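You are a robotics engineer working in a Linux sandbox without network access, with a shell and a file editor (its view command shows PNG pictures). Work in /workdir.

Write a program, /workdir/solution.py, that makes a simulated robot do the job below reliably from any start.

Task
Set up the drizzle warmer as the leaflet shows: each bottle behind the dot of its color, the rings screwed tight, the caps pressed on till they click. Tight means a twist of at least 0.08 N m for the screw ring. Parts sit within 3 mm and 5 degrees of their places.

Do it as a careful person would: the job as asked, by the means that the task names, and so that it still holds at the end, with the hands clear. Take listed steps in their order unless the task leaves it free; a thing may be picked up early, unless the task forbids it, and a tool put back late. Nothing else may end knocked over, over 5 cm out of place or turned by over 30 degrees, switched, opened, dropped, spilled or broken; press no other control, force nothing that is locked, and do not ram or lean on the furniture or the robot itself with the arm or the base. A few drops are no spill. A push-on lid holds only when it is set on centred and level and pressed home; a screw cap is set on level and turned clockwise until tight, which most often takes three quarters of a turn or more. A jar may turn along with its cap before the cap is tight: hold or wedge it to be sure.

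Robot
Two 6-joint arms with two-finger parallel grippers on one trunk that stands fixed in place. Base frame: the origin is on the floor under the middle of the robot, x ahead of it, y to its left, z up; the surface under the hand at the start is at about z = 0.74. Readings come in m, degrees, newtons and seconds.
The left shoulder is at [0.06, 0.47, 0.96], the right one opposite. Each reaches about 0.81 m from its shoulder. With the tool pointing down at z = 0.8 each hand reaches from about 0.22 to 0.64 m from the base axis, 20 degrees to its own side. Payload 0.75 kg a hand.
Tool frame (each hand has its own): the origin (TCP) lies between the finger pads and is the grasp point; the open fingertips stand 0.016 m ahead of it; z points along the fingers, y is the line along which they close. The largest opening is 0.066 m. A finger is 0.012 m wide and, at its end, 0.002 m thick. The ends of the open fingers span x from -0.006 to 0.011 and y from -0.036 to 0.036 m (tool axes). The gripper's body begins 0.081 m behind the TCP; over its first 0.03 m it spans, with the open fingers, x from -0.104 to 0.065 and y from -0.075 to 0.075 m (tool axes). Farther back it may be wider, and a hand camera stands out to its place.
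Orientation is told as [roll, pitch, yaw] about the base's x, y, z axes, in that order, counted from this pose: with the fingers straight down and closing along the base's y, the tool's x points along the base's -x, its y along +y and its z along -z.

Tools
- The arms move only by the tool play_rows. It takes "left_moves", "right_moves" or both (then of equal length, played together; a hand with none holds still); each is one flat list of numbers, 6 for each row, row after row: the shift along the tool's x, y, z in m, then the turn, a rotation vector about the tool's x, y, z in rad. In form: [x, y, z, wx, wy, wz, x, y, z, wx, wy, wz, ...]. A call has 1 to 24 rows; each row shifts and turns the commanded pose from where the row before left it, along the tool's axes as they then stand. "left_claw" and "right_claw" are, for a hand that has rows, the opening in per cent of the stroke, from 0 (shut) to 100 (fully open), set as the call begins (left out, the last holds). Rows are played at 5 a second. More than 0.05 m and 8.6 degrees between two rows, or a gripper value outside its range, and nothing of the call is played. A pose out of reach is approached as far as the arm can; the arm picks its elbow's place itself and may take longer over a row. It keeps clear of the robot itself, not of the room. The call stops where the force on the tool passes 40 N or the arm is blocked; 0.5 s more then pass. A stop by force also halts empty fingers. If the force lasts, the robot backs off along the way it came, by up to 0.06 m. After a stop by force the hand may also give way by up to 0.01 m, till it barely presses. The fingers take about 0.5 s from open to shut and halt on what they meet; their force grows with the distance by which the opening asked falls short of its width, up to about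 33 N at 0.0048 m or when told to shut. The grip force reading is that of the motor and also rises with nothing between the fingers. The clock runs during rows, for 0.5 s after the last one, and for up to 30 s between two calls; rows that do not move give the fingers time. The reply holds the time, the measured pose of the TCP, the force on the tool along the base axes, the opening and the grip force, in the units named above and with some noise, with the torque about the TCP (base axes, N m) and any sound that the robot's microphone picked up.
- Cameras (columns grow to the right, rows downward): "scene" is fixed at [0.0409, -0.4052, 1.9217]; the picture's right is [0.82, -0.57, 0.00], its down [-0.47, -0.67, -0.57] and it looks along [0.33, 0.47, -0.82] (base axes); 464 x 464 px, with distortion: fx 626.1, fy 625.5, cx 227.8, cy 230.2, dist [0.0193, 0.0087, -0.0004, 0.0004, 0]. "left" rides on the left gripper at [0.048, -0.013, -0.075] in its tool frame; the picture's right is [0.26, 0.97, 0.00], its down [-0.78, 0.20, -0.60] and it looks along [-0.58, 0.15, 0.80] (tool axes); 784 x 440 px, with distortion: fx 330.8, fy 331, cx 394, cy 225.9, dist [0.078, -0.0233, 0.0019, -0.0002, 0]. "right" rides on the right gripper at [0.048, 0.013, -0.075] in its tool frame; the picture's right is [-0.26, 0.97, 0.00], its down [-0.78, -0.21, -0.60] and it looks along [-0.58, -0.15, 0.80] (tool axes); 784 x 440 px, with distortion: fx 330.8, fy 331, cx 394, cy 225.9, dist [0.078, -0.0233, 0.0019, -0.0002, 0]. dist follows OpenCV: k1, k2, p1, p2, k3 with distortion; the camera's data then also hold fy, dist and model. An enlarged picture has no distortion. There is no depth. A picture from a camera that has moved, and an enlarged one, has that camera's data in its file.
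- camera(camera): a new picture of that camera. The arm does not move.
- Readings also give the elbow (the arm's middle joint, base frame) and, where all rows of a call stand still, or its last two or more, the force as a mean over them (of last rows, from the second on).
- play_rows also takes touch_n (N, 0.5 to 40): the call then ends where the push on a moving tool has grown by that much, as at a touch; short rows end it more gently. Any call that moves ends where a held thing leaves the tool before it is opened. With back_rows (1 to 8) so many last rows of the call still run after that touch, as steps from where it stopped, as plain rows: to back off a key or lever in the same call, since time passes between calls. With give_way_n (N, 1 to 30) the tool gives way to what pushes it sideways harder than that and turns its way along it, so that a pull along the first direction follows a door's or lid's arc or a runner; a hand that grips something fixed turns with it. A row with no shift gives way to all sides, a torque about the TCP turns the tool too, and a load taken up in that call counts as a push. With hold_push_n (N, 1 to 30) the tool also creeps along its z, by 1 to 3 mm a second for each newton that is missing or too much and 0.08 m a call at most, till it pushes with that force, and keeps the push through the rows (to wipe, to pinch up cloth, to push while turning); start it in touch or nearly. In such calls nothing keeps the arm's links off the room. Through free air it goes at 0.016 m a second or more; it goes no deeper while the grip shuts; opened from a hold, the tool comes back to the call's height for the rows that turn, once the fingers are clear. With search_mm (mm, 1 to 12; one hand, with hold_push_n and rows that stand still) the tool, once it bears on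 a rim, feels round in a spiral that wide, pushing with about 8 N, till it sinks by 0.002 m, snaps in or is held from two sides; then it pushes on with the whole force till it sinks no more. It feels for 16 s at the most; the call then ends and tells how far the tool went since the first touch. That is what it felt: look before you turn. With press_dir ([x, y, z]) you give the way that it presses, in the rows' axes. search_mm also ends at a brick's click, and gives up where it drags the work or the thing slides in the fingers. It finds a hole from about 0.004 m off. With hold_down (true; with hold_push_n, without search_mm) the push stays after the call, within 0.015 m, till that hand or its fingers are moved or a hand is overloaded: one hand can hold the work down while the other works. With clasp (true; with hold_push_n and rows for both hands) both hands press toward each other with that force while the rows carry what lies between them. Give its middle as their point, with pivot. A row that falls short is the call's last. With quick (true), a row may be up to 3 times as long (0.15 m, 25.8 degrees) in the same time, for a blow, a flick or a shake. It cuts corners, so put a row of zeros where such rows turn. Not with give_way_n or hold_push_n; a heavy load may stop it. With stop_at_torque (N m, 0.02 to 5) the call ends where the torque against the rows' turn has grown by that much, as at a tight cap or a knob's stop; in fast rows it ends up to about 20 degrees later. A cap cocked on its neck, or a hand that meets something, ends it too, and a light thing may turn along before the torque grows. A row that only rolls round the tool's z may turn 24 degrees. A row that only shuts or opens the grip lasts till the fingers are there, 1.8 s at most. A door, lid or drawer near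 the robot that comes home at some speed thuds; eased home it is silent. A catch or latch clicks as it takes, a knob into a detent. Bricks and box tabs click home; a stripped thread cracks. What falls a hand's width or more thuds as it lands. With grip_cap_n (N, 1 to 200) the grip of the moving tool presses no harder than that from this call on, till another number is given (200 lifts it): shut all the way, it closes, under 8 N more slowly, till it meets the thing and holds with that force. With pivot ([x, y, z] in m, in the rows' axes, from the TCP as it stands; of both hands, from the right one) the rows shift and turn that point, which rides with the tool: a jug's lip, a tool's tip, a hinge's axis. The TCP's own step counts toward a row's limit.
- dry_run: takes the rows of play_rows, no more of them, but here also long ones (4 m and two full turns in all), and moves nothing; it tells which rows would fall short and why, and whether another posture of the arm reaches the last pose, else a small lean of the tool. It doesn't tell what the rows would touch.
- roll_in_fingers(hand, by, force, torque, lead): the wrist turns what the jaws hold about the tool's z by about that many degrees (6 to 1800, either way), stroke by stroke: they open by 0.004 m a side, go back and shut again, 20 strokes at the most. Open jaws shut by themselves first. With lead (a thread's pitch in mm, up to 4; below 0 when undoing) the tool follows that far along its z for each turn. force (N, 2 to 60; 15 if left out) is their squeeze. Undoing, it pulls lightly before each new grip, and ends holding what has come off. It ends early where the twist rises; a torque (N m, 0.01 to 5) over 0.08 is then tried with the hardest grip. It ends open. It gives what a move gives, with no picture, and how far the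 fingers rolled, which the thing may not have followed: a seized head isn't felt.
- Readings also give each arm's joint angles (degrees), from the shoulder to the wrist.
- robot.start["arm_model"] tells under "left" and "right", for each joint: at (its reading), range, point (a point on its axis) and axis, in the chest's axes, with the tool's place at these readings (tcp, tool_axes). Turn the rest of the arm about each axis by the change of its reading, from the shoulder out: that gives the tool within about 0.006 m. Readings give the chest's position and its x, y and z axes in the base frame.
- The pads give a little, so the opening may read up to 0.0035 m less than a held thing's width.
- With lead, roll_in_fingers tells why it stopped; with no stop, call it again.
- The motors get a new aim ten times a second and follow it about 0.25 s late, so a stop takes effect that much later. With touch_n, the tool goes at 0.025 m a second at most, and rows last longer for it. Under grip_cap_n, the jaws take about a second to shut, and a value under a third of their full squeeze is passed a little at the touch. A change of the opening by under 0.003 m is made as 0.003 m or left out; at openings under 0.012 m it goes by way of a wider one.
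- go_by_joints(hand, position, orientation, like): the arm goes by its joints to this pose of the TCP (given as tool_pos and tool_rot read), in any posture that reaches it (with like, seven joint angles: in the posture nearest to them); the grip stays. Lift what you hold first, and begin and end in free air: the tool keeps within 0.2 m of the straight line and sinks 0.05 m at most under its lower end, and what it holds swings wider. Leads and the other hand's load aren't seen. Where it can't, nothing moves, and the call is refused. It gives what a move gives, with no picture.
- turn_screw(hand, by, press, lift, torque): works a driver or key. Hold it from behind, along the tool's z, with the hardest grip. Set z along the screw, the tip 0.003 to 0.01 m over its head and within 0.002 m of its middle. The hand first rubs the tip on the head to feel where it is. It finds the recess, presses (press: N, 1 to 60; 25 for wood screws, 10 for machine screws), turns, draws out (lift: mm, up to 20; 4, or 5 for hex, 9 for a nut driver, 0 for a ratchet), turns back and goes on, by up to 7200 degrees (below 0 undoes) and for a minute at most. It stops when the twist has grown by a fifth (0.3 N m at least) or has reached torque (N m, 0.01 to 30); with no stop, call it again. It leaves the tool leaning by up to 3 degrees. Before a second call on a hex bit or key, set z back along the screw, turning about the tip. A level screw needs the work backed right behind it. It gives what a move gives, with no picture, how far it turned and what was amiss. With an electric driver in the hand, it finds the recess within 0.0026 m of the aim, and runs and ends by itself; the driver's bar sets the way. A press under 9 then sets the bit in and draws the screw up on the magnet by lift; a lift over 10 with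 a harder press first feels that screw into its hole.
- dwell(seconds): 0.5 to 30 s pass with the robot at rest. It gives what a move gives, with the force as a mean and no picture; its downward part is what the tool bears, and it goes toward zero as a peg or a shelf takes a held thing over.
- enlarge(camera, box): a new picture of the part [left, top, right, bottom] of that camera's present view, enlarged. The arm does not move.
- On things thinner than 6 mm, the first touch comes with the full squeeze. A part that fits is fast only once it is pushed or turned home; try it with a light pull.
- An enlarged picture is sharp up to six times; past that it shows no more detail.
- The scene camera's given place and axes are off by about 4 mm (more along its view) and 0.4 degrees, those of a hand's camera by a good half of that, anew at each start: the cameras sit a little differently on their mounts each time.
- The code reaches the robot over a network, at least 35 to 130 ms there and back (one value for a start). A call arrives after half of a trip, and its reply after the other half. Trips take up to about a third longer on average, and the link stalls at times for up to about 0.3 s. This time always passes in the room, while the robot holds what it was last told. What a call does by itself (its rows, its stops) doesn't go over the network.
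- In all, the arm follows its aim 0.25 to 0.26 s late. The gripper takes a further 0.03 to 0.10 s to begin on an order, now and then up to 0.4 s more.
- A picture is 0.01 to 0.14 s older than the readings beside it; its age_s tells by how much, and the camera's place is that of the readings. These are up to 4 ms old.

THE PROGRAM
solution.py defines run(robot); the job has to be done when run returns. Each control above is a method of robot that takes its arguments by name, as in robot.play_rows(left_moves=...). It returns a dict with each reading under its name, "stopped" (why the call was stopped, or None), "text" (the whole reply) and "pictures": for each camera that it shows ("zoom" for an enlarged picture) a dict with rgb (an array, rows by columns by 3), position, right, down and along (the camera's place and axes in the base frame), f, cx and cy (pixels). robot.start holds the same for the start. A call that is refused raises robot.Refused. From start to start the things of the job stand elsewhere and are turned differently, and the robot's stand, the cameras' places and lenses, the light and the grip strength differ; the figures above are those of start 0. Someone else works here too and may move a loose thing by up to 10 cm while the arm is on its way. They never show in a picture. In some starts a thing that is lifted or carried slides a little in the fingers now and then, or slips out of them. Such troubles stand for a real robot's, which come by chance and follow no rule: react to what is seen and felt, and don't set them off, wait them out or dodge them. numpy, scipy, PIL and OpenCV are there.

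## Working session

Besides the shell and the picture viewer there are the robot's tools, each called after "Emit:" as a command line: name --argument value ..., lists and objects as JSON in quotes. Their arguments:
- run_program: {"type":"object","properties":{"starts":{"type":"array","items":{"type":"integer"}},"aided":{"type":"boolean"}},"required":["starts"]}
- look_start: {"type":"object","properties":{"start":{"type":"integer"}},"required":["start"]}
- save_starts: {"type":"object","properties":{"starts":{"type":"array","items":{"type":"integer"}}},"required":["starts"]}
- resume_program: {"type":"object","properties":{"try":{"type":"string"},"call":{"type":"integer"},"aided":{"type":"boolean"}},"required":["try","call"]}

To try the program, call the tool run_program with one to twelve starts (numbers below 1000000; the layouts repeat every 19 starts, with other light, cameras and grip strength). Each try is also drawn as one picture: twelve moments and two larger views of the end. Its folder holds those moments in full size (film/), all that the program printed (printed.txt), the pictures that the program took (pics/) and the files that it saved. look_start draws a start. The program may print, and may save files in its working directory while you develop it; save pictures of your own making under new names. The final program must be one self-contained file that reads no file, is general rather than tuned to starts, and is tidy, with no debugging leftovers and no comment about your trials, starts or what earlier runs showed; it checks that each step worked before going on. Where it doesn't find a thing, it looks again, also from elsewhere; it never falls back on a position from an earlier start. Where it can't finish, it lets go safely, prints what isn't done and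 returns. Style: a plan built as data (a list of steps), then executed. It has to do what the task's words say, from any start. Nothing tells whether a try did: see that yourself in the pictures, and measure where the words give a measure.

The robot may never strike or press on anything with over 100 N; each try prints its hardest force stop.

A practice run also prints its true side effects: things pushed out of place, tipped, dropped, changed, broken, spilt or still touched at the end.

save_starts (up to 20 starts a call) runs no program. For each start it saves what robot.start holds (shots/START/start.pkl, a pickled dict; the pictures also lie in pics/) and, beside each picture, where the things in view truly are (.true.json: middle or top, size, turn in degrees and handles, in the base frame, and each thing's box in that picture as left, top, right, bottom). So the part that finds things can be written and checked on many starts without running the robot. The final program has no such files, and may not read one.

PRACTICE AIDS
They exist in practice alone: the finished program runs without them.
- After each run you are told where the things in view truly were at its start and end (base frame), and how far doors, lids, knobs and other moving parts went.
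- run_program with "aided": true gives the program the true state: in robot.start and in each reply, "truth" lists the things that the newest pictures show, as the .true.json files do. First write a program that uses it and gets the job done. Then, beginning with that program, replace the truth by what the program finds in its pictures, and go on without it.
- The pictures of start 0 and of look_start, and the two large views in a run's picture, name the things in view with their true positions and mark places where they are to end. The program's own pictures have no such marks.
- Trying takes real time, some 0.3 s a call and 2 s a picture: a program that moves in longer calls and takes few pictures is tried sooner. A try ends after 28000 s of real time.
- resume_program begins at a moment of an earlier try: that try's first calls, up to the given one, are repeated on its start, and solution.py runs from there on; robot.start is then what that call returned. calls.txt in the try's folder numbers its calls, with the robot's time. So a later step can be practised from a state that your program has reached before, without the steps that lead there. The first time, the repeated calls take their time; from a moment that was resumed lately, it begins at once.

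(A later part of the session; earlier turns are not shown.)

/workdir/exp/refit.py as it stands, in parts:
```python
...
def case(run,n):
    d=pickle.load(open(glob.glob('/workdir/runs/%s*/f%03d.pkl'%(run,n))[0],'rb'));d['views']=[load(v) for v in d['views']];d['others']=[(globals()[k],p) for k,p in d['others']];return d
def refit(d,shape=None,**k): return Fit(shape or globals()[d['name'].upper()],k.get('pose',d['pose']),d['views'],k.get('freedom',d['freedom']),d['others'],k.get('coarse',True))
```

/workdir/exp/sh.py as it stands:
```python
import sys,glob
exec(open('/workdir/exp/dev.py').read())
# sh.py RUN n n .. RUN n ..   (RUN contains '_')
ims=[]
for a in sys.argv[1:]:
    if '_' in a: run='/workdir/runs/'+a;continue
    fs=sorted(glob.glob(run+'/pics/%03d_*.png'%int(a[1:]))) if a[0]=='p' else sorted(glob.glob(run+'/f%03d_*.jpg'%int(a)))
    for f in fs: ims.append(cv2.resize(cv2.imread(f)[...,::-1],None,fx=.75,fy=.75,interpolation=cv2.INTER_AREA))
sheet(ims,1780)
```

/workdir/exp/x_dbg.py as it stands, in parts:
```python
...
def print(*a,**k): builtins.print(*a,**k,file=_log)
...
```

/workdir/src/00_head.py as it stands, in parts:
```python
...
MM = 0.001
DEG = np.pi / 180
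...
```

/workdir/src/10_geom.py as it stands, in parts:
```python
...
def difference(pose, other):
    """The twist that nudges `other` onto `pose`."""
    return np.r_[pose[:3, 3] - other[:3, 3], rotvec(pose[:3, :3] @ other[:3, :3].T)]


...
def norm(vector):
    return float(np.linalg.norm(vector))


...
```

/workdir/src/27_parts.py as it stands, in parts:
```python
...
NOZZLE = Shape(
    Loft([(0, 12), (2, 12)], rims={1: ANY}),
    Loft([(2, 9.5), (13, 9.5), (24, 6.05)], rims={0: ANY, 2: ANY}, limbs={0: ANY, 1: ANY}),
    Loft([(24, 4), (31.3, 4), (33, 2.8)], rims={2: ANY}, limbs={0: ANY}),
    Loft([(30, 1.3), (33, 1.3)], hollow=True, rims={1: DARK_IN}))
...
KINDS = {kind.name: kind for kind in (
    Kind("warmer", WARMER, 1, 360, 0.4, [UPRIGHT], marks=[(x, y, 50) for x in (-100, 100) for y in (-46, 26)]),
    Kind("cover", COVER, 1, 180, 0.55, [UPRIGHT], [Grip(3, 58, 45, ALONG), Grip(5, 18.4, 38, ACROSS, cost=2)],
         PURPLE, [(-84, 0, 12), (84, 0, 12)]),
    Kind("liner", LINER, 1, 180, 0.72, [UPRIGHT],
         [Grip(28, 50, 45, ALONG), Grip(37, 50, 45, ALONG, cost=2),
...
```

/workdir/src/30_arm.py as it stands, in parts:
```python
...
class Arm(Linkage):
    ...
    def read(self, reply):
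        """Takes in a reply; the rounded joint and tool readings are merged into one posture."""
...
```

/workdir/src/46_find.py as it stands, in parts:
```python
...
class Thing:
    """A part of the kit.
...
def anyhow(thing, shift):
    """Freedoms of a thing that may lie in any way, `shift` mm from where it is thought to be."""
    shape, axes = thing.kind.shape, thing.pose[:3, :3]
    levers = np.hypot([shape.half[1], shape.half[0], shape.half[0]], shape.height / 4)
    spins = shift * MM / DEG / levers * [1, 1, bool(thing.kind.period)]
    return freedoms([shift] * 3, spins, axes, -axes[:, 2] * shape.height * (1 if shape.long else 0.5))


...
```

```bash
cd /workdir && cat src/60_world.py
```

```text
# ---------------------------------------------------------------------------------------------
# The work place: what is where, and moving about in it
# ---------------------------------------------------------------------------------------------

# Tool poses (x, y, z; yaw, tilt, lean in degrees) that show the whole table and exercise all joints.
SURVEY = {
    "left": [(0.26, 0.12, 1.08, -90, -20, 20), (0.30, 0.26, 1.00, -30, -20, 0), (0.26, 0.26, 1.04, 0, -10, -10),
             (0.30, 0.44, 1.00, -10, -10, -20), (0.44, 0.34, 1.04, 10, -20, 0), (0.48, 0.08, 1.08, 70, -10, -20),
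             (0.48, 0.32, 1.04, 90, -20, -20), (0.50, 0.46, 1.04, 100, -10, 10), (0.32, 0.54, 1.00, 10, -10, 10),
             (0.56, 0.57, 1.08, -90, -20, 0), (0.60, 0.38, 1.05, -120, -20, 0), (0.56, 0.20, 1.08, -150, -20, 20),
             (0.48, 0.18, 1.08, -150, -20, 0), (0.26, 0.57, 1.00, -90, -10, 0)],
    "right": [(0.54, -0.30, 1.06, 110, 10, 0), (0.48, -0.24, 1.04, 140, -10, 10), (0.48, -0.12, 1.04, 160, -20, 0),
              (0.38, -0.22, 1.08, 100, -10, -10), (0.26, -0.20, 1.00, 80, 0, 0), (0.36, -0.08, 1.00, 40, 0, -15),
              (0.26, 0.02, 1.00, 0, -10, 10), (0.44, -0.06, 1.08, -50, -20, 20)]}
PARKING = np.array([0.22, 0, 0.1])
CLUTTER_HEIGHT = 48
WALL_GAP = 0.03
LEDGES = (WARMER_TOP, COVER_SEAT + COVER.height)


def colour_at(views, point, radius):
    """Median log colour of a level disc, relative to the table's tint."""
    disc = point + lattice(*[(-0.6, -0.2, 0.2, 0.6)] * 2, [0]) * radius / MM
    colours = [np.median(view.colours_at(disc), axis=0) - view.arm.table_tint for view in best_views(views, point, 4)]
    return np.median(colours, axis=0) if colours else np.zeros(3)


class World:
    def __init__(self, robot):
        self.arms = [Arm(robot, side) for side in SURVEY]
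        self.things, self.wall = [], np.inf
        self.clutter, self.table = np.zeros(AREA.shape, np.uint16), np.ones(AREA.shape, bool)

    def all(self, name):
        return [thing for thing in self.things if thing.kind.name == name]

    def under(self, thing):
        """The parts of the bottle on which a thing sits, if it does."""
        return [other for other in self.things if other.placed and not other.kind.shape.long
                and norm((other.middle - thing.middle)[:2]) < 15 * MM]

    def terrain(self, without=(), arm=None, more=()):
        """What is in the way; for an arm, that includes the other one unless it is parked."""
        heights = self.clutter.copy()
        for other in self.arms:
            if arm not in (None, other) and not other.parked:
                points, pads = arm_points(other, other.here[None], other.opening)
                for point, pad, row, column in zip(points[0], pads + 0.025, *AREA.cells(points[0])):
                    cv2.circle(heights, (int(column), int(row)), int(pad / AREA.cell), 1000, -1)
        held = [other.load.thing for other in self.arms if other.load]
        return Terrain(heights, [thing for thing in (*self.things, *more) if thing not in (*without, *held)], self.wall)

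    # -- moving about

    def way(self, arm, goal):
        """Tool poses that lead up, across and down to a goal, no higher than need be."""
        terrain, start = self.terrain(arm=arm), arm.here
        for detour, height in itertools.product((0, 0.12, 0.2), np.arange(min(start[2, 3], goal[2, 3]), 1.15, 0.02)):
            up, over = (shifted(pose, Z * max(height - pose[2, 3], 0)) for pose in (start, goal))
            aside = [shifted(pose, -Y * max(pose[1, 3] + detour - self.wall, 0)) for pose in (up, over)]
            stops = [arm.within_reach(pose) for pose in (up, *aside, over)]
            postures = np.array([arm.readings_for(pose) for pose in stops])
            sweep = np.vstack([np.linspace(a, b, int(abs(b - a).max() / (4 * DEG)) + (4 if norm(b - a) else 1))
                               for a, b in zip(postures, postures[1:])])
            if terrain.passable(arm, np.array([arm.tool_pose(q, arm.errors) for q in sweep])):
                return stops
        raise Setback(f"the {arm.side} arm finds no free way")

    def travel(self, arm, goal):
        for other in self.arms:
            if other is not arm and not other.load:
                self.park(other)
        self.carry_on(arm, goal)

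    def stand_offs(self, arm, pose, offset, sight, hiders):
        """Tool poses that hold the part beside a pose, clear of everything; the best views of `sight` come first."""
        tool, terrain, load, options = shifted(arm.load.tool_for(pose), offset), self.terrain(), arm.load, []
        for step in lattice((-20, 20, 55), (-70, -35, 0, 35, 70), [0]) @ turn(Z * yaw_of(tool)).T:
            goals = (arm.within_reach(shifted(tool, step + Z * more)) for more in np.arange(0, 0.2, 0.015))
            goal = next((goal for goal in goals if terrain.passable(arm, goal[None])), None)
            if goal is not None:
                seen = Outline(*sight.solid, arm.view_from(goal), [*hiders, Thing(load.thing.kind, goal @ load.hold).solid])
                worth = (1 / (np.linalg.norm((seen.points - pose[:3, 3])[:, :2], axis=1) + 5 * MM)).sum()
                options.append((8 * norm((goal - tool)[:3, 3]) - np.log(worth + 1), goal))
        return [goal for _, goal in sorted(options, key=lambda option: option[0])]

    def carry_on(self, arm, goal):
        goal = arm.within_reach(goal)
        up, *across = self.way(arm, goal)
        arm.parked = False
        if up[2, 3] > arm.here[2, 3] + 4 * MM:
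            arm.move(up)
        for last, stop in zip([up] + across, across):
            if norm(difference(stop, last)) > 1e-6 and not arm.go(arm.readings_for(stop)):
                raise Setback(f"the {arm.side} arm was stopped on its way: {arm.reply['stopped']}")
        if goal[2, 3] < across[-1][2, 3] - 4 * MM:
            arm.move(goal)

    def park(self, arm):
        if not arm.parked:
            if arm.here[2, 3] < 1.0:
                arm.move(arm.within_reach(shifted(arm.here, Z * (1.0 - arm.here[2, 3]))))
            parking = hand_pose(arm.shoulder + PARKING, 0)
            if arm.here[1, 3] > self.wall - 0.15:
                arm.go(arm.readings_for(arm.within_reach(shifted(arm.here, Y * (self.wall - 0.15 - arm.here[1, 3])))))
            arm.go(arm.readings_for(parking))
            arm.parked = True

    # -- taking stock

    def photograph(self):
        views = []
        for arm in self.arms[::-1]:
            self.park(arm)
        for arm in self.arms:
            arm.grip(STROKE)
            arm.parked = False
            for x, y, z, yaw, tilt, lean in SURVEY[arm.side]:
                arm.jump(arm.joints(frame((x, y, z), turn(Z * yaw * DEG) @ turn(X * lean * DEG) @ turn(-Y * tilt * DEG) @ DOWN)))
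                views.append(arm.look())
            self.park(arm)
        return views

    def take_stock(self, views):
        """Calibrates the arms on the views and finds the kit in them."""
        for arm in self.arms:
            arm.finger_sights = []
            arm.sight_fingers([view for view in views if view.arm is arm][:8])
        for gate, slack in ((8 * DEG, 20), (0.5 * DEG, 2)):
            points, sightings = feature_tracks(views, gate)
            adjust_bundle(self.arms, views, points, sightings, slack=slack)
        for arm in self.arms:
            arm.table_tint = table_tint([view for view in views if view.arm is arm])
        self.things = []
        self.find_kinds(Search(views, AREA), ("warmer", "cover", "liner", "stand", "bottle", "ring"))
        marked = [thing for thing in self.things if len(thing.kind.marks) and thing.support > thing.kind.sure]
        marks, mark_sightings = landmark_tracks(marked, views)
        everything, heights = np.vstack([points, marks]), [TABLE + m[2] for thing in marked for m in thing.kind.marks]
        misses = adjust_bundle(self.arms, views, everything,
                               np.vstack([sightings, mark_sightings + [0, len(points), 0, 0, 0]]), heights, slack=3)
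        for thing in self.things:
            thing.pose[2, 3] = TABLE
            thing.pose = Fit(thing.kind.shape, thing.pose, best_views(views, thing.middle, 6), on_table(thing, 3)).pose
        firm = np.bincount(sightings[:, 1].astype(int), misses[:len(sightings)] > 1.5) == 0
        self.map_clutter(views, everything[:len(points)][firm])
        self.find_kinds(self.search(views, AREA), ("cap", "thermometer", "nozzle"))

    def find_kinds(self, search, names):
        for kind in (KINDS[name] for name in names):
            self.things += search.find(kind, self.things, kind.count, kind.rests[:2 if kind.name == "cap" else 1])

    def search(self, views, grid):
        """A search that keeps to the table and leaves out the bulky things which are no part of the kit."""
        search, cells = Search(views, grid), AREA.cells(grid.floor)
        search.rule_out(grid.grown((self.clutter[cells] > 0) | ~self.table[cells], 2 * MM))
        return search

    def map_clutter(self, views, points):
        """Finds the table's edges and the bulky things that stand on it; tall ones are taken as slopes."""
        bare, seen = bare_map(views, AREA, self.things)
        clear = AREA.grown(AREA.grown((bare > 0.8) & (seen > 0.1), -15 * MM), 15 * MM)
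        rows, columns = (np.nonzero(clear.mean(axis) > 0.12)[0] for axis in (1, 0))
        self.table = np.zeros(AREA.shape, bool)
        self.table[:rows.max(), columns.min():] = True
        self.wall = AREA.floor[rows.max(), 0, 1] + WALL_GAP
        foreign = ndimage.binary_fill_holes((bare < 0.3) & (seen > 0.1) & AREA.grown(self.table, -8 * MM))
        blobs, count = ndimage.label(AREA.grown(AREA.grown(foreign, -19 * MM), 21 * MM))
        self.clutter = (ndimage.binary_fill_holes(blobs) * CLUTTER_HEIGHT).astype(np.uint16)
        high = points[points[:, 2] > TABLE + 0.025]
        for label in range(1, count + 1):
            own = high[blobs[AREA.cells(high)] == label]
            if len(own) > 15 and np.percentile(own[:, 2], 80) > TABLE + CLUTTER_HEIGHT * MM:
                weights = np.ones(len(own))
                for _ in range(8):
                    plane = np.linalg.lstsq(np.c_[own[:, :2], np.ones(len(own))] * weights[:, None], own[:, 2] * weights)[0]
                    weights = 1 / np.hypot(own[:, :2] @ plane[:2] + plane[2] - own[:, 2], 5 * MM)
                cells = AREA.grown(blobs == label, 6 * MM)
                self.clutter[cells] = np.clip((AREA.floor[cells][:, :2] @ plane[:2] + plane[2] - TABLE) / MM + 12, 12, 290)

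    def match_colours(self, views):
        """Gives every bottle the slot behind the dot that is most like the dot on its top."""
        bottles, warmer = self.all("bottle"), self.all("warmer")[0]
        dots = np.array([colour_at(views, apply(warmer.pose, np.array([x, DOT_Y, 50]) * MM), DOT_RADIUS * MM) for x in SLOT_X])
        tops = np.array([colour_at(views, apply(bottle.pose, Z * BOTTLE.height), 4 * MM) for bottle in bottles])
        gaps = np.linalg.norm((tops - tops.mean(0))[:, None] - (dots - dots.mean(0)), axis=2)
        for bottle, slot in zip(bottles, min(itertools.permutations(range(4)), key=lambda p: gaps[range(4), p].sum())):
            bottle.slot = slot

    # -- looking closer

    def examine(self, point, radius, count=3, arms=None):
        """Views of the surroundings of a point, from directions as different as can be reached."""
        best = None
        for arm in arms or [arm for arm in self.arms if not arm.load]:
            terrain = self.terrain(arm=arm if arms else None)
            turns = np.array([hand_pose(np.zeros(3), yaw * DEG, tilt * DEG)
                              for yaw in range(0, 360, 15) for tilt in (-18, -3, 12, 27)] * 3)
            spans = np.repeat([0.14 + radius, 0.2 + radius, 0.28 + radius], len(turns) // 3)
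            cameras = turns @ arm.mount
            rays = cameras[:, :3, 2]
            poses = turns.copy()
            poses[:, :3, 3] = point - rays * spans[:, None] - cameras[:, :3, 3]
            costs = strain(arm, poses) + 12 * spans + 4 * np.maximum(0.7 + rays[:, 2], 0)
            fine = np.isfinite(costs)
            if fine.any():
                sight = point - rays[fine, None] * np.linspace(0.045, 0.2, 20)[:, None]
                costs[fine] += np.where(terrain.room(arm, poses[fine], STROKE) > 13 * MM, 0, np.inf)
                costs[fine] += 4 * (terrain.gaps(sight).min(1) < 5 * MM)
            chosen, total = [], 0.0
            for _ in range(count):
                apart = np.arccos(np.clip((rays @ rays[chosen].T).max(1, initial=0), -1, 1))
                worth = 6 * np.minimum(apart, 1) - costs
                chosen.append(worth.argmax())
                total += worth.max()
            if np.isfinite(total) and (best is None or total > best[0]):
                best = (total, arm, sorted(poses[chosen], key=lambda pose: arm.joints(pose)[5]))
        if best is None:
            raise Setback("no camera can be brought near enough")
        _, arm, poses = best
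        views = []
        for pose in poses:
            self.travel(arm, pose)
            if arm.opening < STROKE - 3 * MM:
                arm.grip(STROKE)
            views.append(arm.look(point, radius))
        return views

    def sightings(self, thing, views, grid, count):
        """Where a thing may be, the likeliest first: on the table or, after a fall, on or against the warmer."""
        kind, others, middle = thing.kind, self.others(thing), grid.floor.mean((0, 1))
        found = self.search(views, grid).find(kind, others, count)
        if kind.holds and not (found and found[0].support > kind.sure):
            poses = slanted_poses(kind.shape, views, middle, [other.solid for other in others]) if kind.shape.long else []
            strays = []
            for stray in (Thing(kind, pose) for pose in [*poses, thing.seat] if pose is not None):
                fit = Fit(kind.shape, stray.pose, views, anyhow(stray, 1.5), solids_round(stray, others))
                strays.append(Thing(kind, fit.pose, fit.support - 0.05))
            if not kind.shape.long:
                search = Search(views, grid)
                search.rule_out(~grid.under(self.all("warmer")[0], kind.shape.radius))
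                strays += search.find(kind, [other for other in others if not other.kind.shape.long], 1,
                                      [shifted(rest, Z * ledge) for rest in kind.rests for ledge in LEDGES])
            found += sorted(strays, key=lambda stray: -stray.support)[:1]
        return sorted((guess for guess in found if guess.support > SEEN * kind.sure), key=lambda guess: -guess.support)

    def inspect(self, thing, point):
        """Looks for a thing close round a point; notes its pose and returns True if it is there."""
        shape = thing.kind.shape
        radius = max(shape.radius, shape.height / 2) + 18 * MM
        for _ in range(3):
            grid = Grid(point - radius, point + radius, AREA.cell if radius > 0.05 else 0.7 * MM)
            found = self.sightings(thing, self.examine(point, radius, 4), grid, 1)
            if not found or found[0].support < SEEN * thing.kind.sure + 0.05:
                break
            point, last = found[0].middle, point
            if norm(point - last) < 0.5 * radius:
                self.relocate(thing, found[0].pose)
                thing.support = 1.0
                return True
        return False

    def others(self, thing):
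        return [other for other in self.things if other is not thing and not other.lost
                and not (other.placed and thing.kind.name == "warmer")]

    def relocate(self, thing, pose):
        """Notes a thing's new pose; what is set up in the warmer goes along with it."""
        if thing.kind.name == "warmer":
            for other in self.things:
                if other.placed:
                    other.pose = pose @ inverse(thing.pose) @ other.pose
        thing.pose, thing.lost = pose, False

    def find_again(self, thing):
        """Looks for a thing where it was, then round about, then all over the table."""
        last, shape = thing.middle, thing.kind.shape
        thing.lost = True
        ground = Terrain(self.clutter, self.others(thing), self.wall).layers[(*AREA.cells(last), 0)] * MM
        last[2] = min(last[2], TABLE + ground + shape.height / 2)
        if self.inspect(thing, last):
            return
        reach = 0.12 + max(shape.radius, shape.height / 2)
        for wide in (False, True):
            if wide:
                guesses = self.search(self.photograph(), AREA).find(thing.kind, self.others(thing), 3)
            else:
                views = self.examine(np.r_[last[:2], TABLE], 0.13, 5)
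                guesses = self.sightings(thing, views, Grid(last - reach, last + reach, AREA.cell), 3)
            if any(guess.support > SEEN * thing.kind.sure and self.inspect(thing, guess.middle) for guess in guesses):
                return
        raise Setback(f"a {thing.kind.name} is nowhere to be seen")

    def find_lost(self):
        for thing in self.things:
            if thing.lost:
                self.find_again(thing)

    def free_spots(self, thing, terrain, count):
        """Places to which a thing at the origin may be shifted with room round it; those within easy reach first."""
        outline = Grid((-0.15, -0.15), (0.15, 0.15), AREA.cell).under(thing, 18 * MM).astype(np.float32)
        free = (self.table & (terrain.layers[..., 0] == 0)).astype(np.float32)
        room = cv2.filter2D(free, -1, outline, borderType=cv2.BORDER_CONSTANT) > outline.sum() - 0.5
        spots = AREA.floor[room][::7]
        middle = np.c_[np.full(len(spots), 0.34), np.clip(spots[:, 1], -0.02, 0.06)]
        chosen = []
        spots = spots[np.argsort(np.linalg.norm((spots[:, :2] - middle) * [1, 0.6], axis=1))]
        while len(spots) and len(chosen) < count:
            chosen.append(spots[0])
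            spots = spots[np.linalg.norm(spots - spots[0], axis=1) > 0.06]
        return chosen

    def stations(self, thing):
        """Choices for every place and way in which a thing may be set down in between."""
        kind, terrain = thing.kind, self.terrain([thing])
        standing = [rest for rest in kind.rests if rest[2, 2] > 0.9]
        lying = [rest for rest in kind.rests if abs(rest[2, 2]) < 0.9 and thing.pose[2, 2] < 0.9]
        yaws = np.arange(0, 2 * np.pi, 15 * DEG)
        rests = [flat(0, 0, 0, yaw) @ rest for some, turns in ((standing, yaws[:12 if kind.shape.long else 1]), (lying, yaws[::2]))
                 for rest in some for yaw in turns]
        return [Choices(self.arms, kind, shifted(rest, spot), terrain, 0.04) for rest in rests
                for spot in self.free_spots(Thing(kind, rest), terrain, 5 if kind.shape.long else 16)]

    def best_move(self, things, seat, rise, bearers=()):
        """The cheapest first move that brings one of some like things toward a seat."""
        kind = things[0].kind
        finish = Choices(self.arms, kind, seat, self.terrain([*things, *bearers]), rise)
        starts = [Choices(self.arms, kind, thing.pose, self.terrain([thing, *self.under(thing)]), 0.05, 24 * DEG)
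                  for thing in things]
        moves = [route(self.arms, thing, start, finish) for thing, start in zip(things, starts)]
        least = 3 * finish.cost.min() + HOP_COST
        if min(move.cost for move in moves) > least:
            easiest = int(np.argmin([start.cost.min() + 3 * lean_of(thing.pose) for thing, start in zip(things, starts)]))
            moves.append(route(self.arms, things[easiest], starts[easiest], finish, self.stations(things[easiest])))
        return min(moves, key=lambda move: move.cost)

    def clearing_move(self, thing, later):
        """The move that brings a thing to the front, if the things `later` would get in the way of it."""
        now = Choices(self.arms, thing.kind, thing.pose, self.terrain([thing]), 0.05)
        then = Choices(self.arms, thing.kind, thing.pose, self.terrain([thing, *self.all("bottle")], more=later), 0.05)
        if then.cost.min() > now.cost.min() + HOP_COST / 2:
            stations = self.stations(thing)
            return route(self.arms, thing, now, min(stations, key=lambda s: s.cost[0].min()), stations, False)
```

```bash
cd /workdir && grep -n "took 14\.[0-9]\|took 29.6" runs/0[5-7]*/log.txt; for f in $(grep -l "took 14\.[0-9]" runs/0[5-7]*/log.txt); do echo "## $f"; awk '/took 14\./{p=1} /^== /{if(p)exit} p' $f | cut -c1-150 | head -40; done; grep -B3 -A12 "f19 check_hold" runs/075_start414/log.txt | cut -c1-150; grep -B3 -A8 "f20 check_hold" runs/065_start115/log.txt | cut -c1-150
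```

```text
runs/059_start34/log.txt:50:    took 14.5 off [-0.3  0.0 -0.4]
runs/065_start115/log.txt:41:    took 14.3 off [ 0.3  0.0 -0.7]
runs/068_start136/log.txt:159:    took 29.6 off [-0.0  0.0 -1.1]
runs/075_start399/log.txt:59:    took 14.4 off [ 0.2  0.0 -0.5]
runs/075_start414/log.txt:56:    took 14.4 off [-0.6  0.0 -0.9]
## runs/059_start34/log.txt
    took 14.5 off [-0.3  0.0 -0.4]
    f18 check_hold bottle sup 0.34 sh 0.68 d [-1.1  1.3  0.6] [ 0.8  0.8  0.0]
    f19 check_hold bottle sup 0.80 sh 0.65 d [ -0.6   1.1 -16.8] [ 0.2 -0.6 -0.1]
    f20 sight cover sup 0.80 sh 0.34 d [ 0.2  0.1 -0.0] [ 0.0  0.0  0.2]
    tip_in [ 2.9 -1.2 -9.1] [-0.4 -0.4 -0.2] F [ 1.3 -0.6  3.3]
    lower miss [ 0.9 -0.7  1.7] F [-6.7  3.7  2.1]
    lower miss [-3.4  1.6 -3.8] F [-0.2 -0.4  7.8]
## runs/065_start115/log.txt
    took 14.3 off [ 0.3  0.0 -0.7]
    f20 check_hold bottle sup 0.41 sh 0.85 d [-4.0  1.3  0.3] [ 1.0  2.9  0.0]
    f21 check_hold bottle sup 0.56 sh 0.91 d [ -1.7   0.3 -14.5] [-0.2 -0.4 -0.3]
    f22 sight cover sup 0.87 sh 0.79 d [ 1.8 -0.2 -0.0] [ 0.0  0.0  0.2]
    tip_in [ -0.9   0.7 -13.3] [ 0.3  0.3 -0.0] F [-9.7  4.7  0.1]
    lower miss [-0.6 -0.3  1.9] F [10.4 -5.2  8.7]
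    lower miss [-3.9  1.0 -4.5] F [ 9.3 -3.3 13.6]
## runs/075_start399/log.txt
    took 14.4 off [ 0.2  0.0 -0.5]
    f22 check_hold bottle sup 0.51 sh 0.87 d [-2.3  1.8 -0.6] [ 1.1  1.1 -0.2]
    f23 sight cover sup 0.85 sh 0.55 d [-1.5  0.0 -0.0] [ 0.0  0.0  0.0]
    drop miss [-4.0 -2.7 -8.6]
    drop miss [-5.5 -5.4 -6.5]
    drop miss [-3.5  1.1 -7.7]
    drop miss [-3.6 -3.1 -5.9]
    settle left [-4.7 -2.8 -5.8]
    drop miss [ -7.3  -7.8 -10.2]
    tip_in [ 12.4   5.1  13.0] [-0.8 -2.8  0.8] F [-4.0  5.3 19.3]
    lower miss [-20.7  -5.9 -60.9] F [  7.4   1.8  29.3]
    f24 check_hold bottle sup 0.34 sh 0.85 d [ 5.1  0.0  0.8] [-0.0 -2.2 -0.1]
    f25 check_hold bottle sup 0.33 sh 0.83 d [29.2  0.2 -5.9] [  0.1 -16.9  -0.6]
    f26 sight cover sup 0.74 sh 0.57 d [ 0.1 -1.7  0.0] [ 0.0  0.0 -0.0]
    drop miss [-3.3 -0.9 -9.3]
    drop miss [-3.9 -1.4 -9.0]
    drop miss [-5.0  0.2 -8.4]
    drop miss [-3.2  0.5 -7.3]
    settle left [-4.6  1.4 -7.1]
    drop miss [  6.7   0.7  15.2]
    tip_in [ 1.7  0.1 -8.4] [-0.2 -0.6 -0.1] F [ 3.6 -1.8  5.2]
    lower miss [ 1.1  1.5  0.6] F [ 3.1 -1.1  5.0]
    lower miss [ 0.2  1.4  1.2] F [ 2.7 -1.5  4.7]
## runs/075_start414/log.txt
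    took 14.4 off [-0.6  0.0 -0.9]
    f19 check_hold bottle sup 0.34 sh 0.74 d [-0.7  3.0  0.6] [ 1.8  0.9  0.2]
    f20 check_hold bottle sup 0.43 sh 0.76 d [ -2.0   3.2 -14.0] [ 0.9 -1.3 -0.5]
    f21 sight cover sup 0.86 sh 0.30 d [ 0.6 -0.7 -0.0] [ 0.0  0.0  0.2]
    settle left [-0.5  0.3 -0.9]
    tip_in [  0.4   0.9 -18.6] [ 0.3  0.2  0.2] F [10.1 -5.4  2.8]
    lower miss [-1.7 -0.4  0.7] F [ 20.6 -11.2   6.0]
    lower miss [-4.4  0.7 -5.4] F [15.9 -7.7 10.3]
    f22 check_hold bottle sup 0.70 sh 0.78 d [ 4.2 -2.8 -2.0] [-1.5 -2.1 -0.4]
    f23 sight cover sup 0.91 sh 0.24 d [-1.3  1.3 -0.0] [ 0.0  0.0 -0.4]
    drop miss [ 1.8  1.4  3.3]
    settle left [-0.9 -0.7 -0.2]
    tip_in [ -2.7   2.8 -16.0] [ 0.3  0.2  0.5] F [-4.7  2.2  0.9]
    lower miss [ 1.8 -2.3  3.0] F [18.9 -9.2 -0.8]
    lower miss [ 0.2 -1.2 -4.0] F [ 9.7 -4.3  0.7]
  take bottle left [ 498.7  515.3  795.0] lean 0 pitch 22  cost 3.8 -> seat call 280
    f18 take bottle sup 0.77 sh 0.60 d [-0.7 -0.4  0.0] [ 0.0  0.0 -4.3]
    took 14.4 off [-0.6  0.0 -0.9]
    f19 check_hold bottle sup 0.34 sh 0.74 d [-0.7  3.0  0.6] [ 1.8  0.9  0.2]
    f20 check_hold bottle sup 0.43 sh 0.76 d [ -2.0   3.2 -14.0] [ 0.9 -1.3 -0.5]
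    f21 sight cover sup 0.86 sh 0.30 d [ 0.6 -0.7 -0.0] [ 0.0  0.0  0.2]
    settle left [-0.5  0.3 -0.9]
    tip_in [  0.4   0.9 -18.6] [ 0.3  0.2  0.2] F [10.1 -5.4  2.8]
    lower miss [-1.7 -0.4  0.7] F [ 20.6 -11.2   6.0]
    lower miss [-4.4  0.7 -5.4] F [15.9 -7.7 10.3]
    f22 check_hold bottle sup 0.70 sh 0.78 d [ 4.2 -2.8 -2.0] [-1.5 -2.1 -0.4]
    f23 sight cover sup 0.91 sh 0.24 d [-1.3  1.3 -0.0] [ 0.0  0.0 -0.4]
    drop miss [ 1.8  1.4  3.3]
    settle left [-0.9 -0.7 -0.2]
    tip_in [ -2.7   2.8 -16.0] [ 0.3  0.2  0.5] F [-4.7  2.2  0.9]
    lower miss [ 1.8 -2.3  3.0] F [18.9 -9.2 -0.8]
  take bottle left [ 472.8  349.6  794.9] lean 0 pitch 0  cost 0.0 -> seat call 191
    f19 take bottle sup 0.61 sh 1.00 d [ 0.1  0.3 -0.2] [ 0.0  0.0  0.6]
    took 14.3 off [ 0.3  0.0 -0.7]
    f20 check_hold bottle sup 0.41 sh 0.85 d [-4.0  1.3  0.3] [ 1.0  2.9  0.0]
    f21 check_hold bottle sup 0.56 sh 0.91 d [ -1.7   0.3 -14.5] [-0.2 -0.4 -0.3]
    f22 sight cover sup 0.87 sh 0.79 d [ 1.8 -0.2 -0.0] [ 0.0  0.0  0.2]
    tip_in [ -0.9   0.7 -13.3] [ 0.3  0.3 -0.0] F [-9.7  4.7  0.1]
    lower miss [-0.6 -0.3  1.9] F [10.4 -5.2  8.7]
    lower miss [-3.9  1.0 -4.5] F [ 9.3 -3.3 13.6]
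== 6 bottle behind dot 2 call 232 t 277 cpu 66 mem 296
  take bottle left [ 340.5  375.0  794.9] lean 0 pitch 0  cost 0.1 -> seat call 232
    f23 take bottle sup 0.65 sh 1.00 d [-0.1 -0.3 -0.3] [ 0.0  0.0  1.9]
```

```bash
cd /workdir && sed -n 1,75p src/46_find.py; cat exp/x_r.py; cat exp/ed.py; cat exp/refit.py
```

```text
# ---------------------------------------------------------------------------------------------
# Finding things
# ---------------------------------------------------------------------------------------------

SEEN = 0.62


class Thing:
    """A part of the kit.

    `support` tells how well its outline was seen, `slot` which dot it belongs to, `seat` where it is being put.
    """

    def __init__(self, kind, pose, support=1.0):
        self.kind, self.pose, self.support = kind, pose, support
        self.slot, self.seat, self.placed, self.lost = None, None, False, False

    @property
    def points(self):
        return apply(self.pose, self.kind.shape.surface)

    @property
    def middle(self):
        return apply(self.pose, Z * self.kind.shape.height / 2)

    @property
    def solid(self):
        return LINER_HULL if self.kind.shape is LINER else self.kind.shape, self.pose

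    @property
    def at_rest(self):
        """Whether it lies flat on the table."""
        return any(abs(self.pose[2, 2] - rest[2, 2]) < 0.03 and abs(self.pose[2, 3] - TABLE - rest[2, 3]) < 3 * MM
                   for rest in self.kind.rests)

    def shown_by(self, fit):
        """Whether a fit shows the thing; a weak one counts only right where the thing is expected."""
        return fit.support > self.kind.sure * (SEEN if norm((fit.pose - self.pose)[:3, 3]) < 3.5 * MM else 0.85)

    def covers(self, points, margin=0.0):
        """Whether points lie over the thing's bounding box, grown by a margin."""
        shape, offset = self.kind.shape, (np.asarray(points) - self.middle) * [1, 1, 0]
        if lean_of(self.pose) % np.pi < 20 * DEG and not self.kind.period:
            return np.linalg.norm(offset, axis=-1) < shape.radius + margin
        return np.all(abs(offset @ self.pose[:3, :3]) < np.r_[shape.half, shape.height / 2] + margin, axis=-1)


def best_views(views, point, count, steep=0.0):
    """The views that show a point largest and most steeply."""
    def worth(view):
        shown = view.shows(point, 10) and not view.behind_fingers(point[None])[0]
        rise = unit(view.eye - point)[2]
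        return shown * (rise > steep) * min(view.scale(point), 3000) * rise ** 2
    return [view for view in sorted(views, key=worth, reverse=True)[:count] if worth(view) > 0]


def on_table(thing, shift):
    """Freedoms of a thing that rests on the table, `shift` mm from where it is thought to be."""
    shape, standing = thing.kind.shape, abs(thing.pose[2, 2]) > 0.9
    spin = 0 if standing and not thing.kind.period else 0.08 * shift / max(shape.radius, shape.height / 2)
    return freedoms((shift, shift, 0.3), (0, 0, spin), lever=-thing.pose[:3, 2] * shape.height / 2)


def anyhow(thing, shift):
    """Freedoms of a thing that may lie in any way, `shift` mm from where it is thought to be."""
    shape, axes = thing.kind.shape, thing.pose[:3, :3]
    levers = np.hypot([shape.half[1], shape.half[0], shape.half[0]], shape.height / 4)
    spins = shift * MM / DEG / levers * [1, 1, bool(thing.kind.period)]
    return freedoms([shift] * 3, spins, axes, -axes[:, 2] * shape.height * (1 if shape.long else 0.5))


def righted(thing, views):
    """A thing's pose; for a cap whose dark mouth shows at the wrong end, that pose turned end for end."""
def tr(a,label):
    s=a.robot.camera(camera='scene')
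    for t in s.get('truth',[]):
        if 'liner' in t['name']: print('      TRUE',label,t['centre'],t['yaw'],t['tilt'],t['foot_top_z'],'believed',a.load.thing.middle/MM if a.load else None,'lean %.1f'%(lean_of(a.load.thing.pose)/DEG))
_ti=tip_in
def tip_in(arm,*a): tr(arm,'before');_ti(arm,*a);tr(arm,'after')
_wo=work_off
def work_off(job,plan): return _wo(job,plan[:4])
D.limit=500
def sub(f,a,b):
    import glob
    f=glob.glob('/workdir/src/%s*'%f)[0] if '/' not in f else '/workdir/'+f
    s=open(f).read();assert s.count(a)==1,(f,s.count(a),a);open(f,'w').write(s.replace(a,b))
def cut(f,a,b,new):
    """replace from the start of a up to (not including) b"""
    import glob
    f=glob.glob('/workdir/src/%s*'%f)[0] if '/' not in f else '/workdir/'+f
    s=open(f).read();assert s.count(a)==1,(f,s.count(a),a);i=s.index(a);j=s.index(b,i+1) if b else len(s);open(f,'w').write(s[:i]+new+s[j:])
exec(open('/workdir/exp/dev.py').read())
def case(run,n):
    d=pickle.load(open(glob.glob('/workdir/runs/%s*/f%03d.pkl'%(run,n))[0],'rb'));d['views']=[load(v) for v in d['views']];d['others']=[(globals()[k],p) for k,p in d['others']];return d
def refit(d,shape=None,**k): return Fit(shape or globals()[d['name'].upper()],k.get('pose',d['pose']),d['views'],k.get('freedom',d['freedom']),d['others'],k.get('coarse',True))
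```

```bash
cd /workdir && cp -r src tmp/src_075 && python - <<'E'
import re,glob,numpy as np
v=[]
for f in sorted(glob.glob('runs/0[5-7]*/log.txt')):
    prev=''
    for l in open(f):
        m=re.match(r'\s+(f\d+) look_over bottle sup (\S+)',l)
        if m and 'look_over bottle' not in prev: v.append((float(m[2]),f.split('/')[1],m[1]))
        prev=l
v.sort();print(len(v),v[:14],np.percentile([x[0] for x in v],[5,25,50]))
E
python exp/sh.py 075_start399 50 52 065_start132 25 45 075_start413 36 075_start402 69 065_start124 36
```

```text
469 [(0.38, '075_start399', 'f52'), (0.45, '065_start124', 'f36'), (0.49, '059_start26', 'f27'), (0.49, '068_start141', 'f36'), (0.5, '059_start33', 'f65'), (0.5, '068_start138', 'f36'), (0.51, '055_start25', 'f34'), (0.51, '055_start28', 'f38'), (0.51, '059_start27', 'f58'), (0.51, '065_start114', 'f77'), (0.51, '065_start131', 'f37'), (0.52, '055_start25', 'f43'), (0.52, '055_start28', 'f51'), (0.52, '059_start32', 'f121')] [0.54 0.58 0.62]
```

View /workdir/tmp/m1.png

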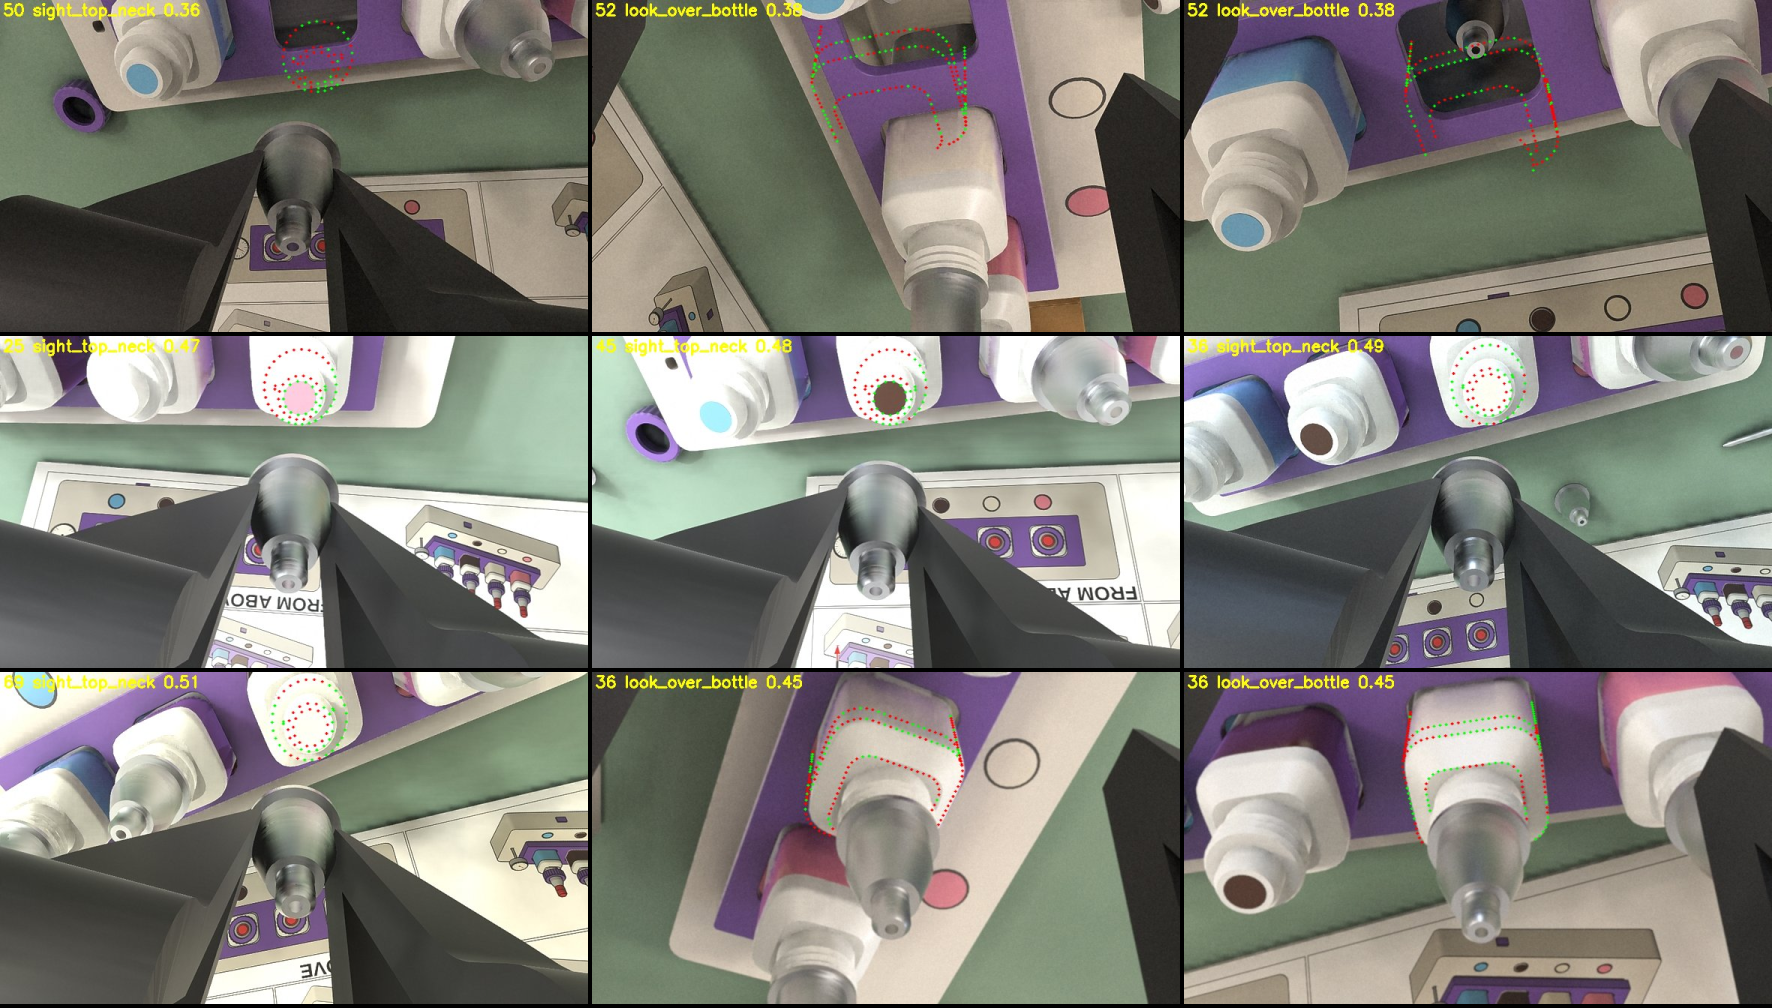

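```bash
cd /workdir && cat exp/dev.py | head -30; python - <<'E'
exec(open('/workdir/exp/refit.py').read())
d=case('075_start399',52)
print([ [k for k,v in globals().items() if v is s][0] for s,p in d['others']])
near=[i for i,(s,p) in enumerate(d['others']) if s is NOZZLE and norm((p-d['pose'])[:2,3])<.01]
d['others']=[o for i,o in enumerate(d['others']) if i not in near]
t=Thing(KINDS['bottle'],d['pose'])
for fr in (d['freedom'],anyhow(t,1.5)):
    f=refit(d,freedom=fr);print(f.support,f.share,difference(f.pose,d['pose'])[:3]/MM,difference(f.pose,d['pose'])[3:]/DEG)
E
grep -n "def solids_round" -A8 src/*.py
```

```text
import sys,pickle,glob
exec(''.join(open(f).read() for f in sorted(glob.glob('/workdir/src/[0-9]*.py'))))
np.set_printoptions(precision=2,suppress=True,linewidth=200,floatmode='fixed',sign=' ')
def load(d):
    v=View.__new__(View);v.__dict__.update(d);v.arm=None;v.cache={};return v
def rect(v,o,u,w,ur,wr,s,grid=10):
    a=np.arange(ur[0],ur[1],1/s);b=np.arange(wr[1],wr[0],-1/s)
    P=np.array(o)+a[None,:,None]*MM*np.array(u)+b[:,None,None]*MM*np.array(w)
    uv=v.project(P).astype(np.float32);im=cv2.remap(v.rgb,uv[...,0],uv[...,1],cv2.INTER_CUBIC)
    g=im.copy()
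    for x in range(int(np.ceil(ur[0]/grid))*grid,ur[1],grid):
        i=int(round((x-ur[0])*s));g[:,i]=(0,255,255)
    for y in range(int(np.ceil(wr[0]/grid))*grid+grid,wr[1],grid):
        i=int(round((wr[1]-y)*s));g[i]=(0,255,255)
    im=cv2.addWeighted(im,.7,g,.3,0)
    for x in range(int(np.ceil(ur[0]/grid))*grid,ur[1],grid*(2 if grid*s<35 else 1)): cv2.putText(im,str(x),(int((x-ur[0])*s)+1,12),0,.36,(255,255,0),1)
    for y in range(int(np.ceil(wr[0]/grid))*grid,wr[1],grid): cv2.putText(im,str(y),(1,int((wr[1]-y)*s)-2),0,.36,(255,255,0),1)
    return im
def sheet(ims,width=1500,name='tmp/m1.png'):
    x=y=h=0;pos=[]
    for im in ims:
        if x+im.shape[1]>width and x: x=0;y+=h;h=0
        pos.append((x,y));x+=im.shape[1]+4;h=max(h,im.shape[0]+4)
    W=np.zeros((y+h,max(p[0]+i.shape[1] for p,i in zip(pos,ims)),3),np.uint8)
    for (x,y),im in zip(pos,ims): W[y:y+im.shape[0],x:x+im.shape[1]]=im
    cv2.imwrite('/workdir/'+name,W[...,::-1])
def draw(fit,crop=True,scale=1,label=''):
    out=[]
    for o in fit.outlines:
        im=cv2.resize(o.view.rgb,None,fx=scale,fy=scale,interpolation=cv2.INTER_CUBIC) if scale!=1 else o.view.rgb.copy()
['COVER', 'BOTTLE', 'BOTTLE', 'BOTTLE', 'NOZZLE', 'NOZZLE', 'WARMER', 'NOZZLE']
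0.35759778526453406 0.727027027027027 [ 0.21  0.84 -0.27] [-0.24  0.07 -0.16]
0.35486961437334663 0.7243243243243244 [-1.57 -0.75 -0.82] [-1.30  1.25 -0.16]
src/46_find.py:89:def solids_round(thing, things):
src/46_find.py-90-    """The other things that may hide some of this one."""
src/46_find.py-91-    return [other.solid for other in things
src/46_find.py-92-            if other is not thing and other.covers(thing.middle, thing.kind.shape.radius + 0.04)]
src/46_find.py-93-
src/46_find.py-94-
src/46_find.py-95-class Search:
src/46_find.py-96-    """Looks for things on a patch of the table by matching their outlines as seen from above."""
src/46_find.py-97-
```

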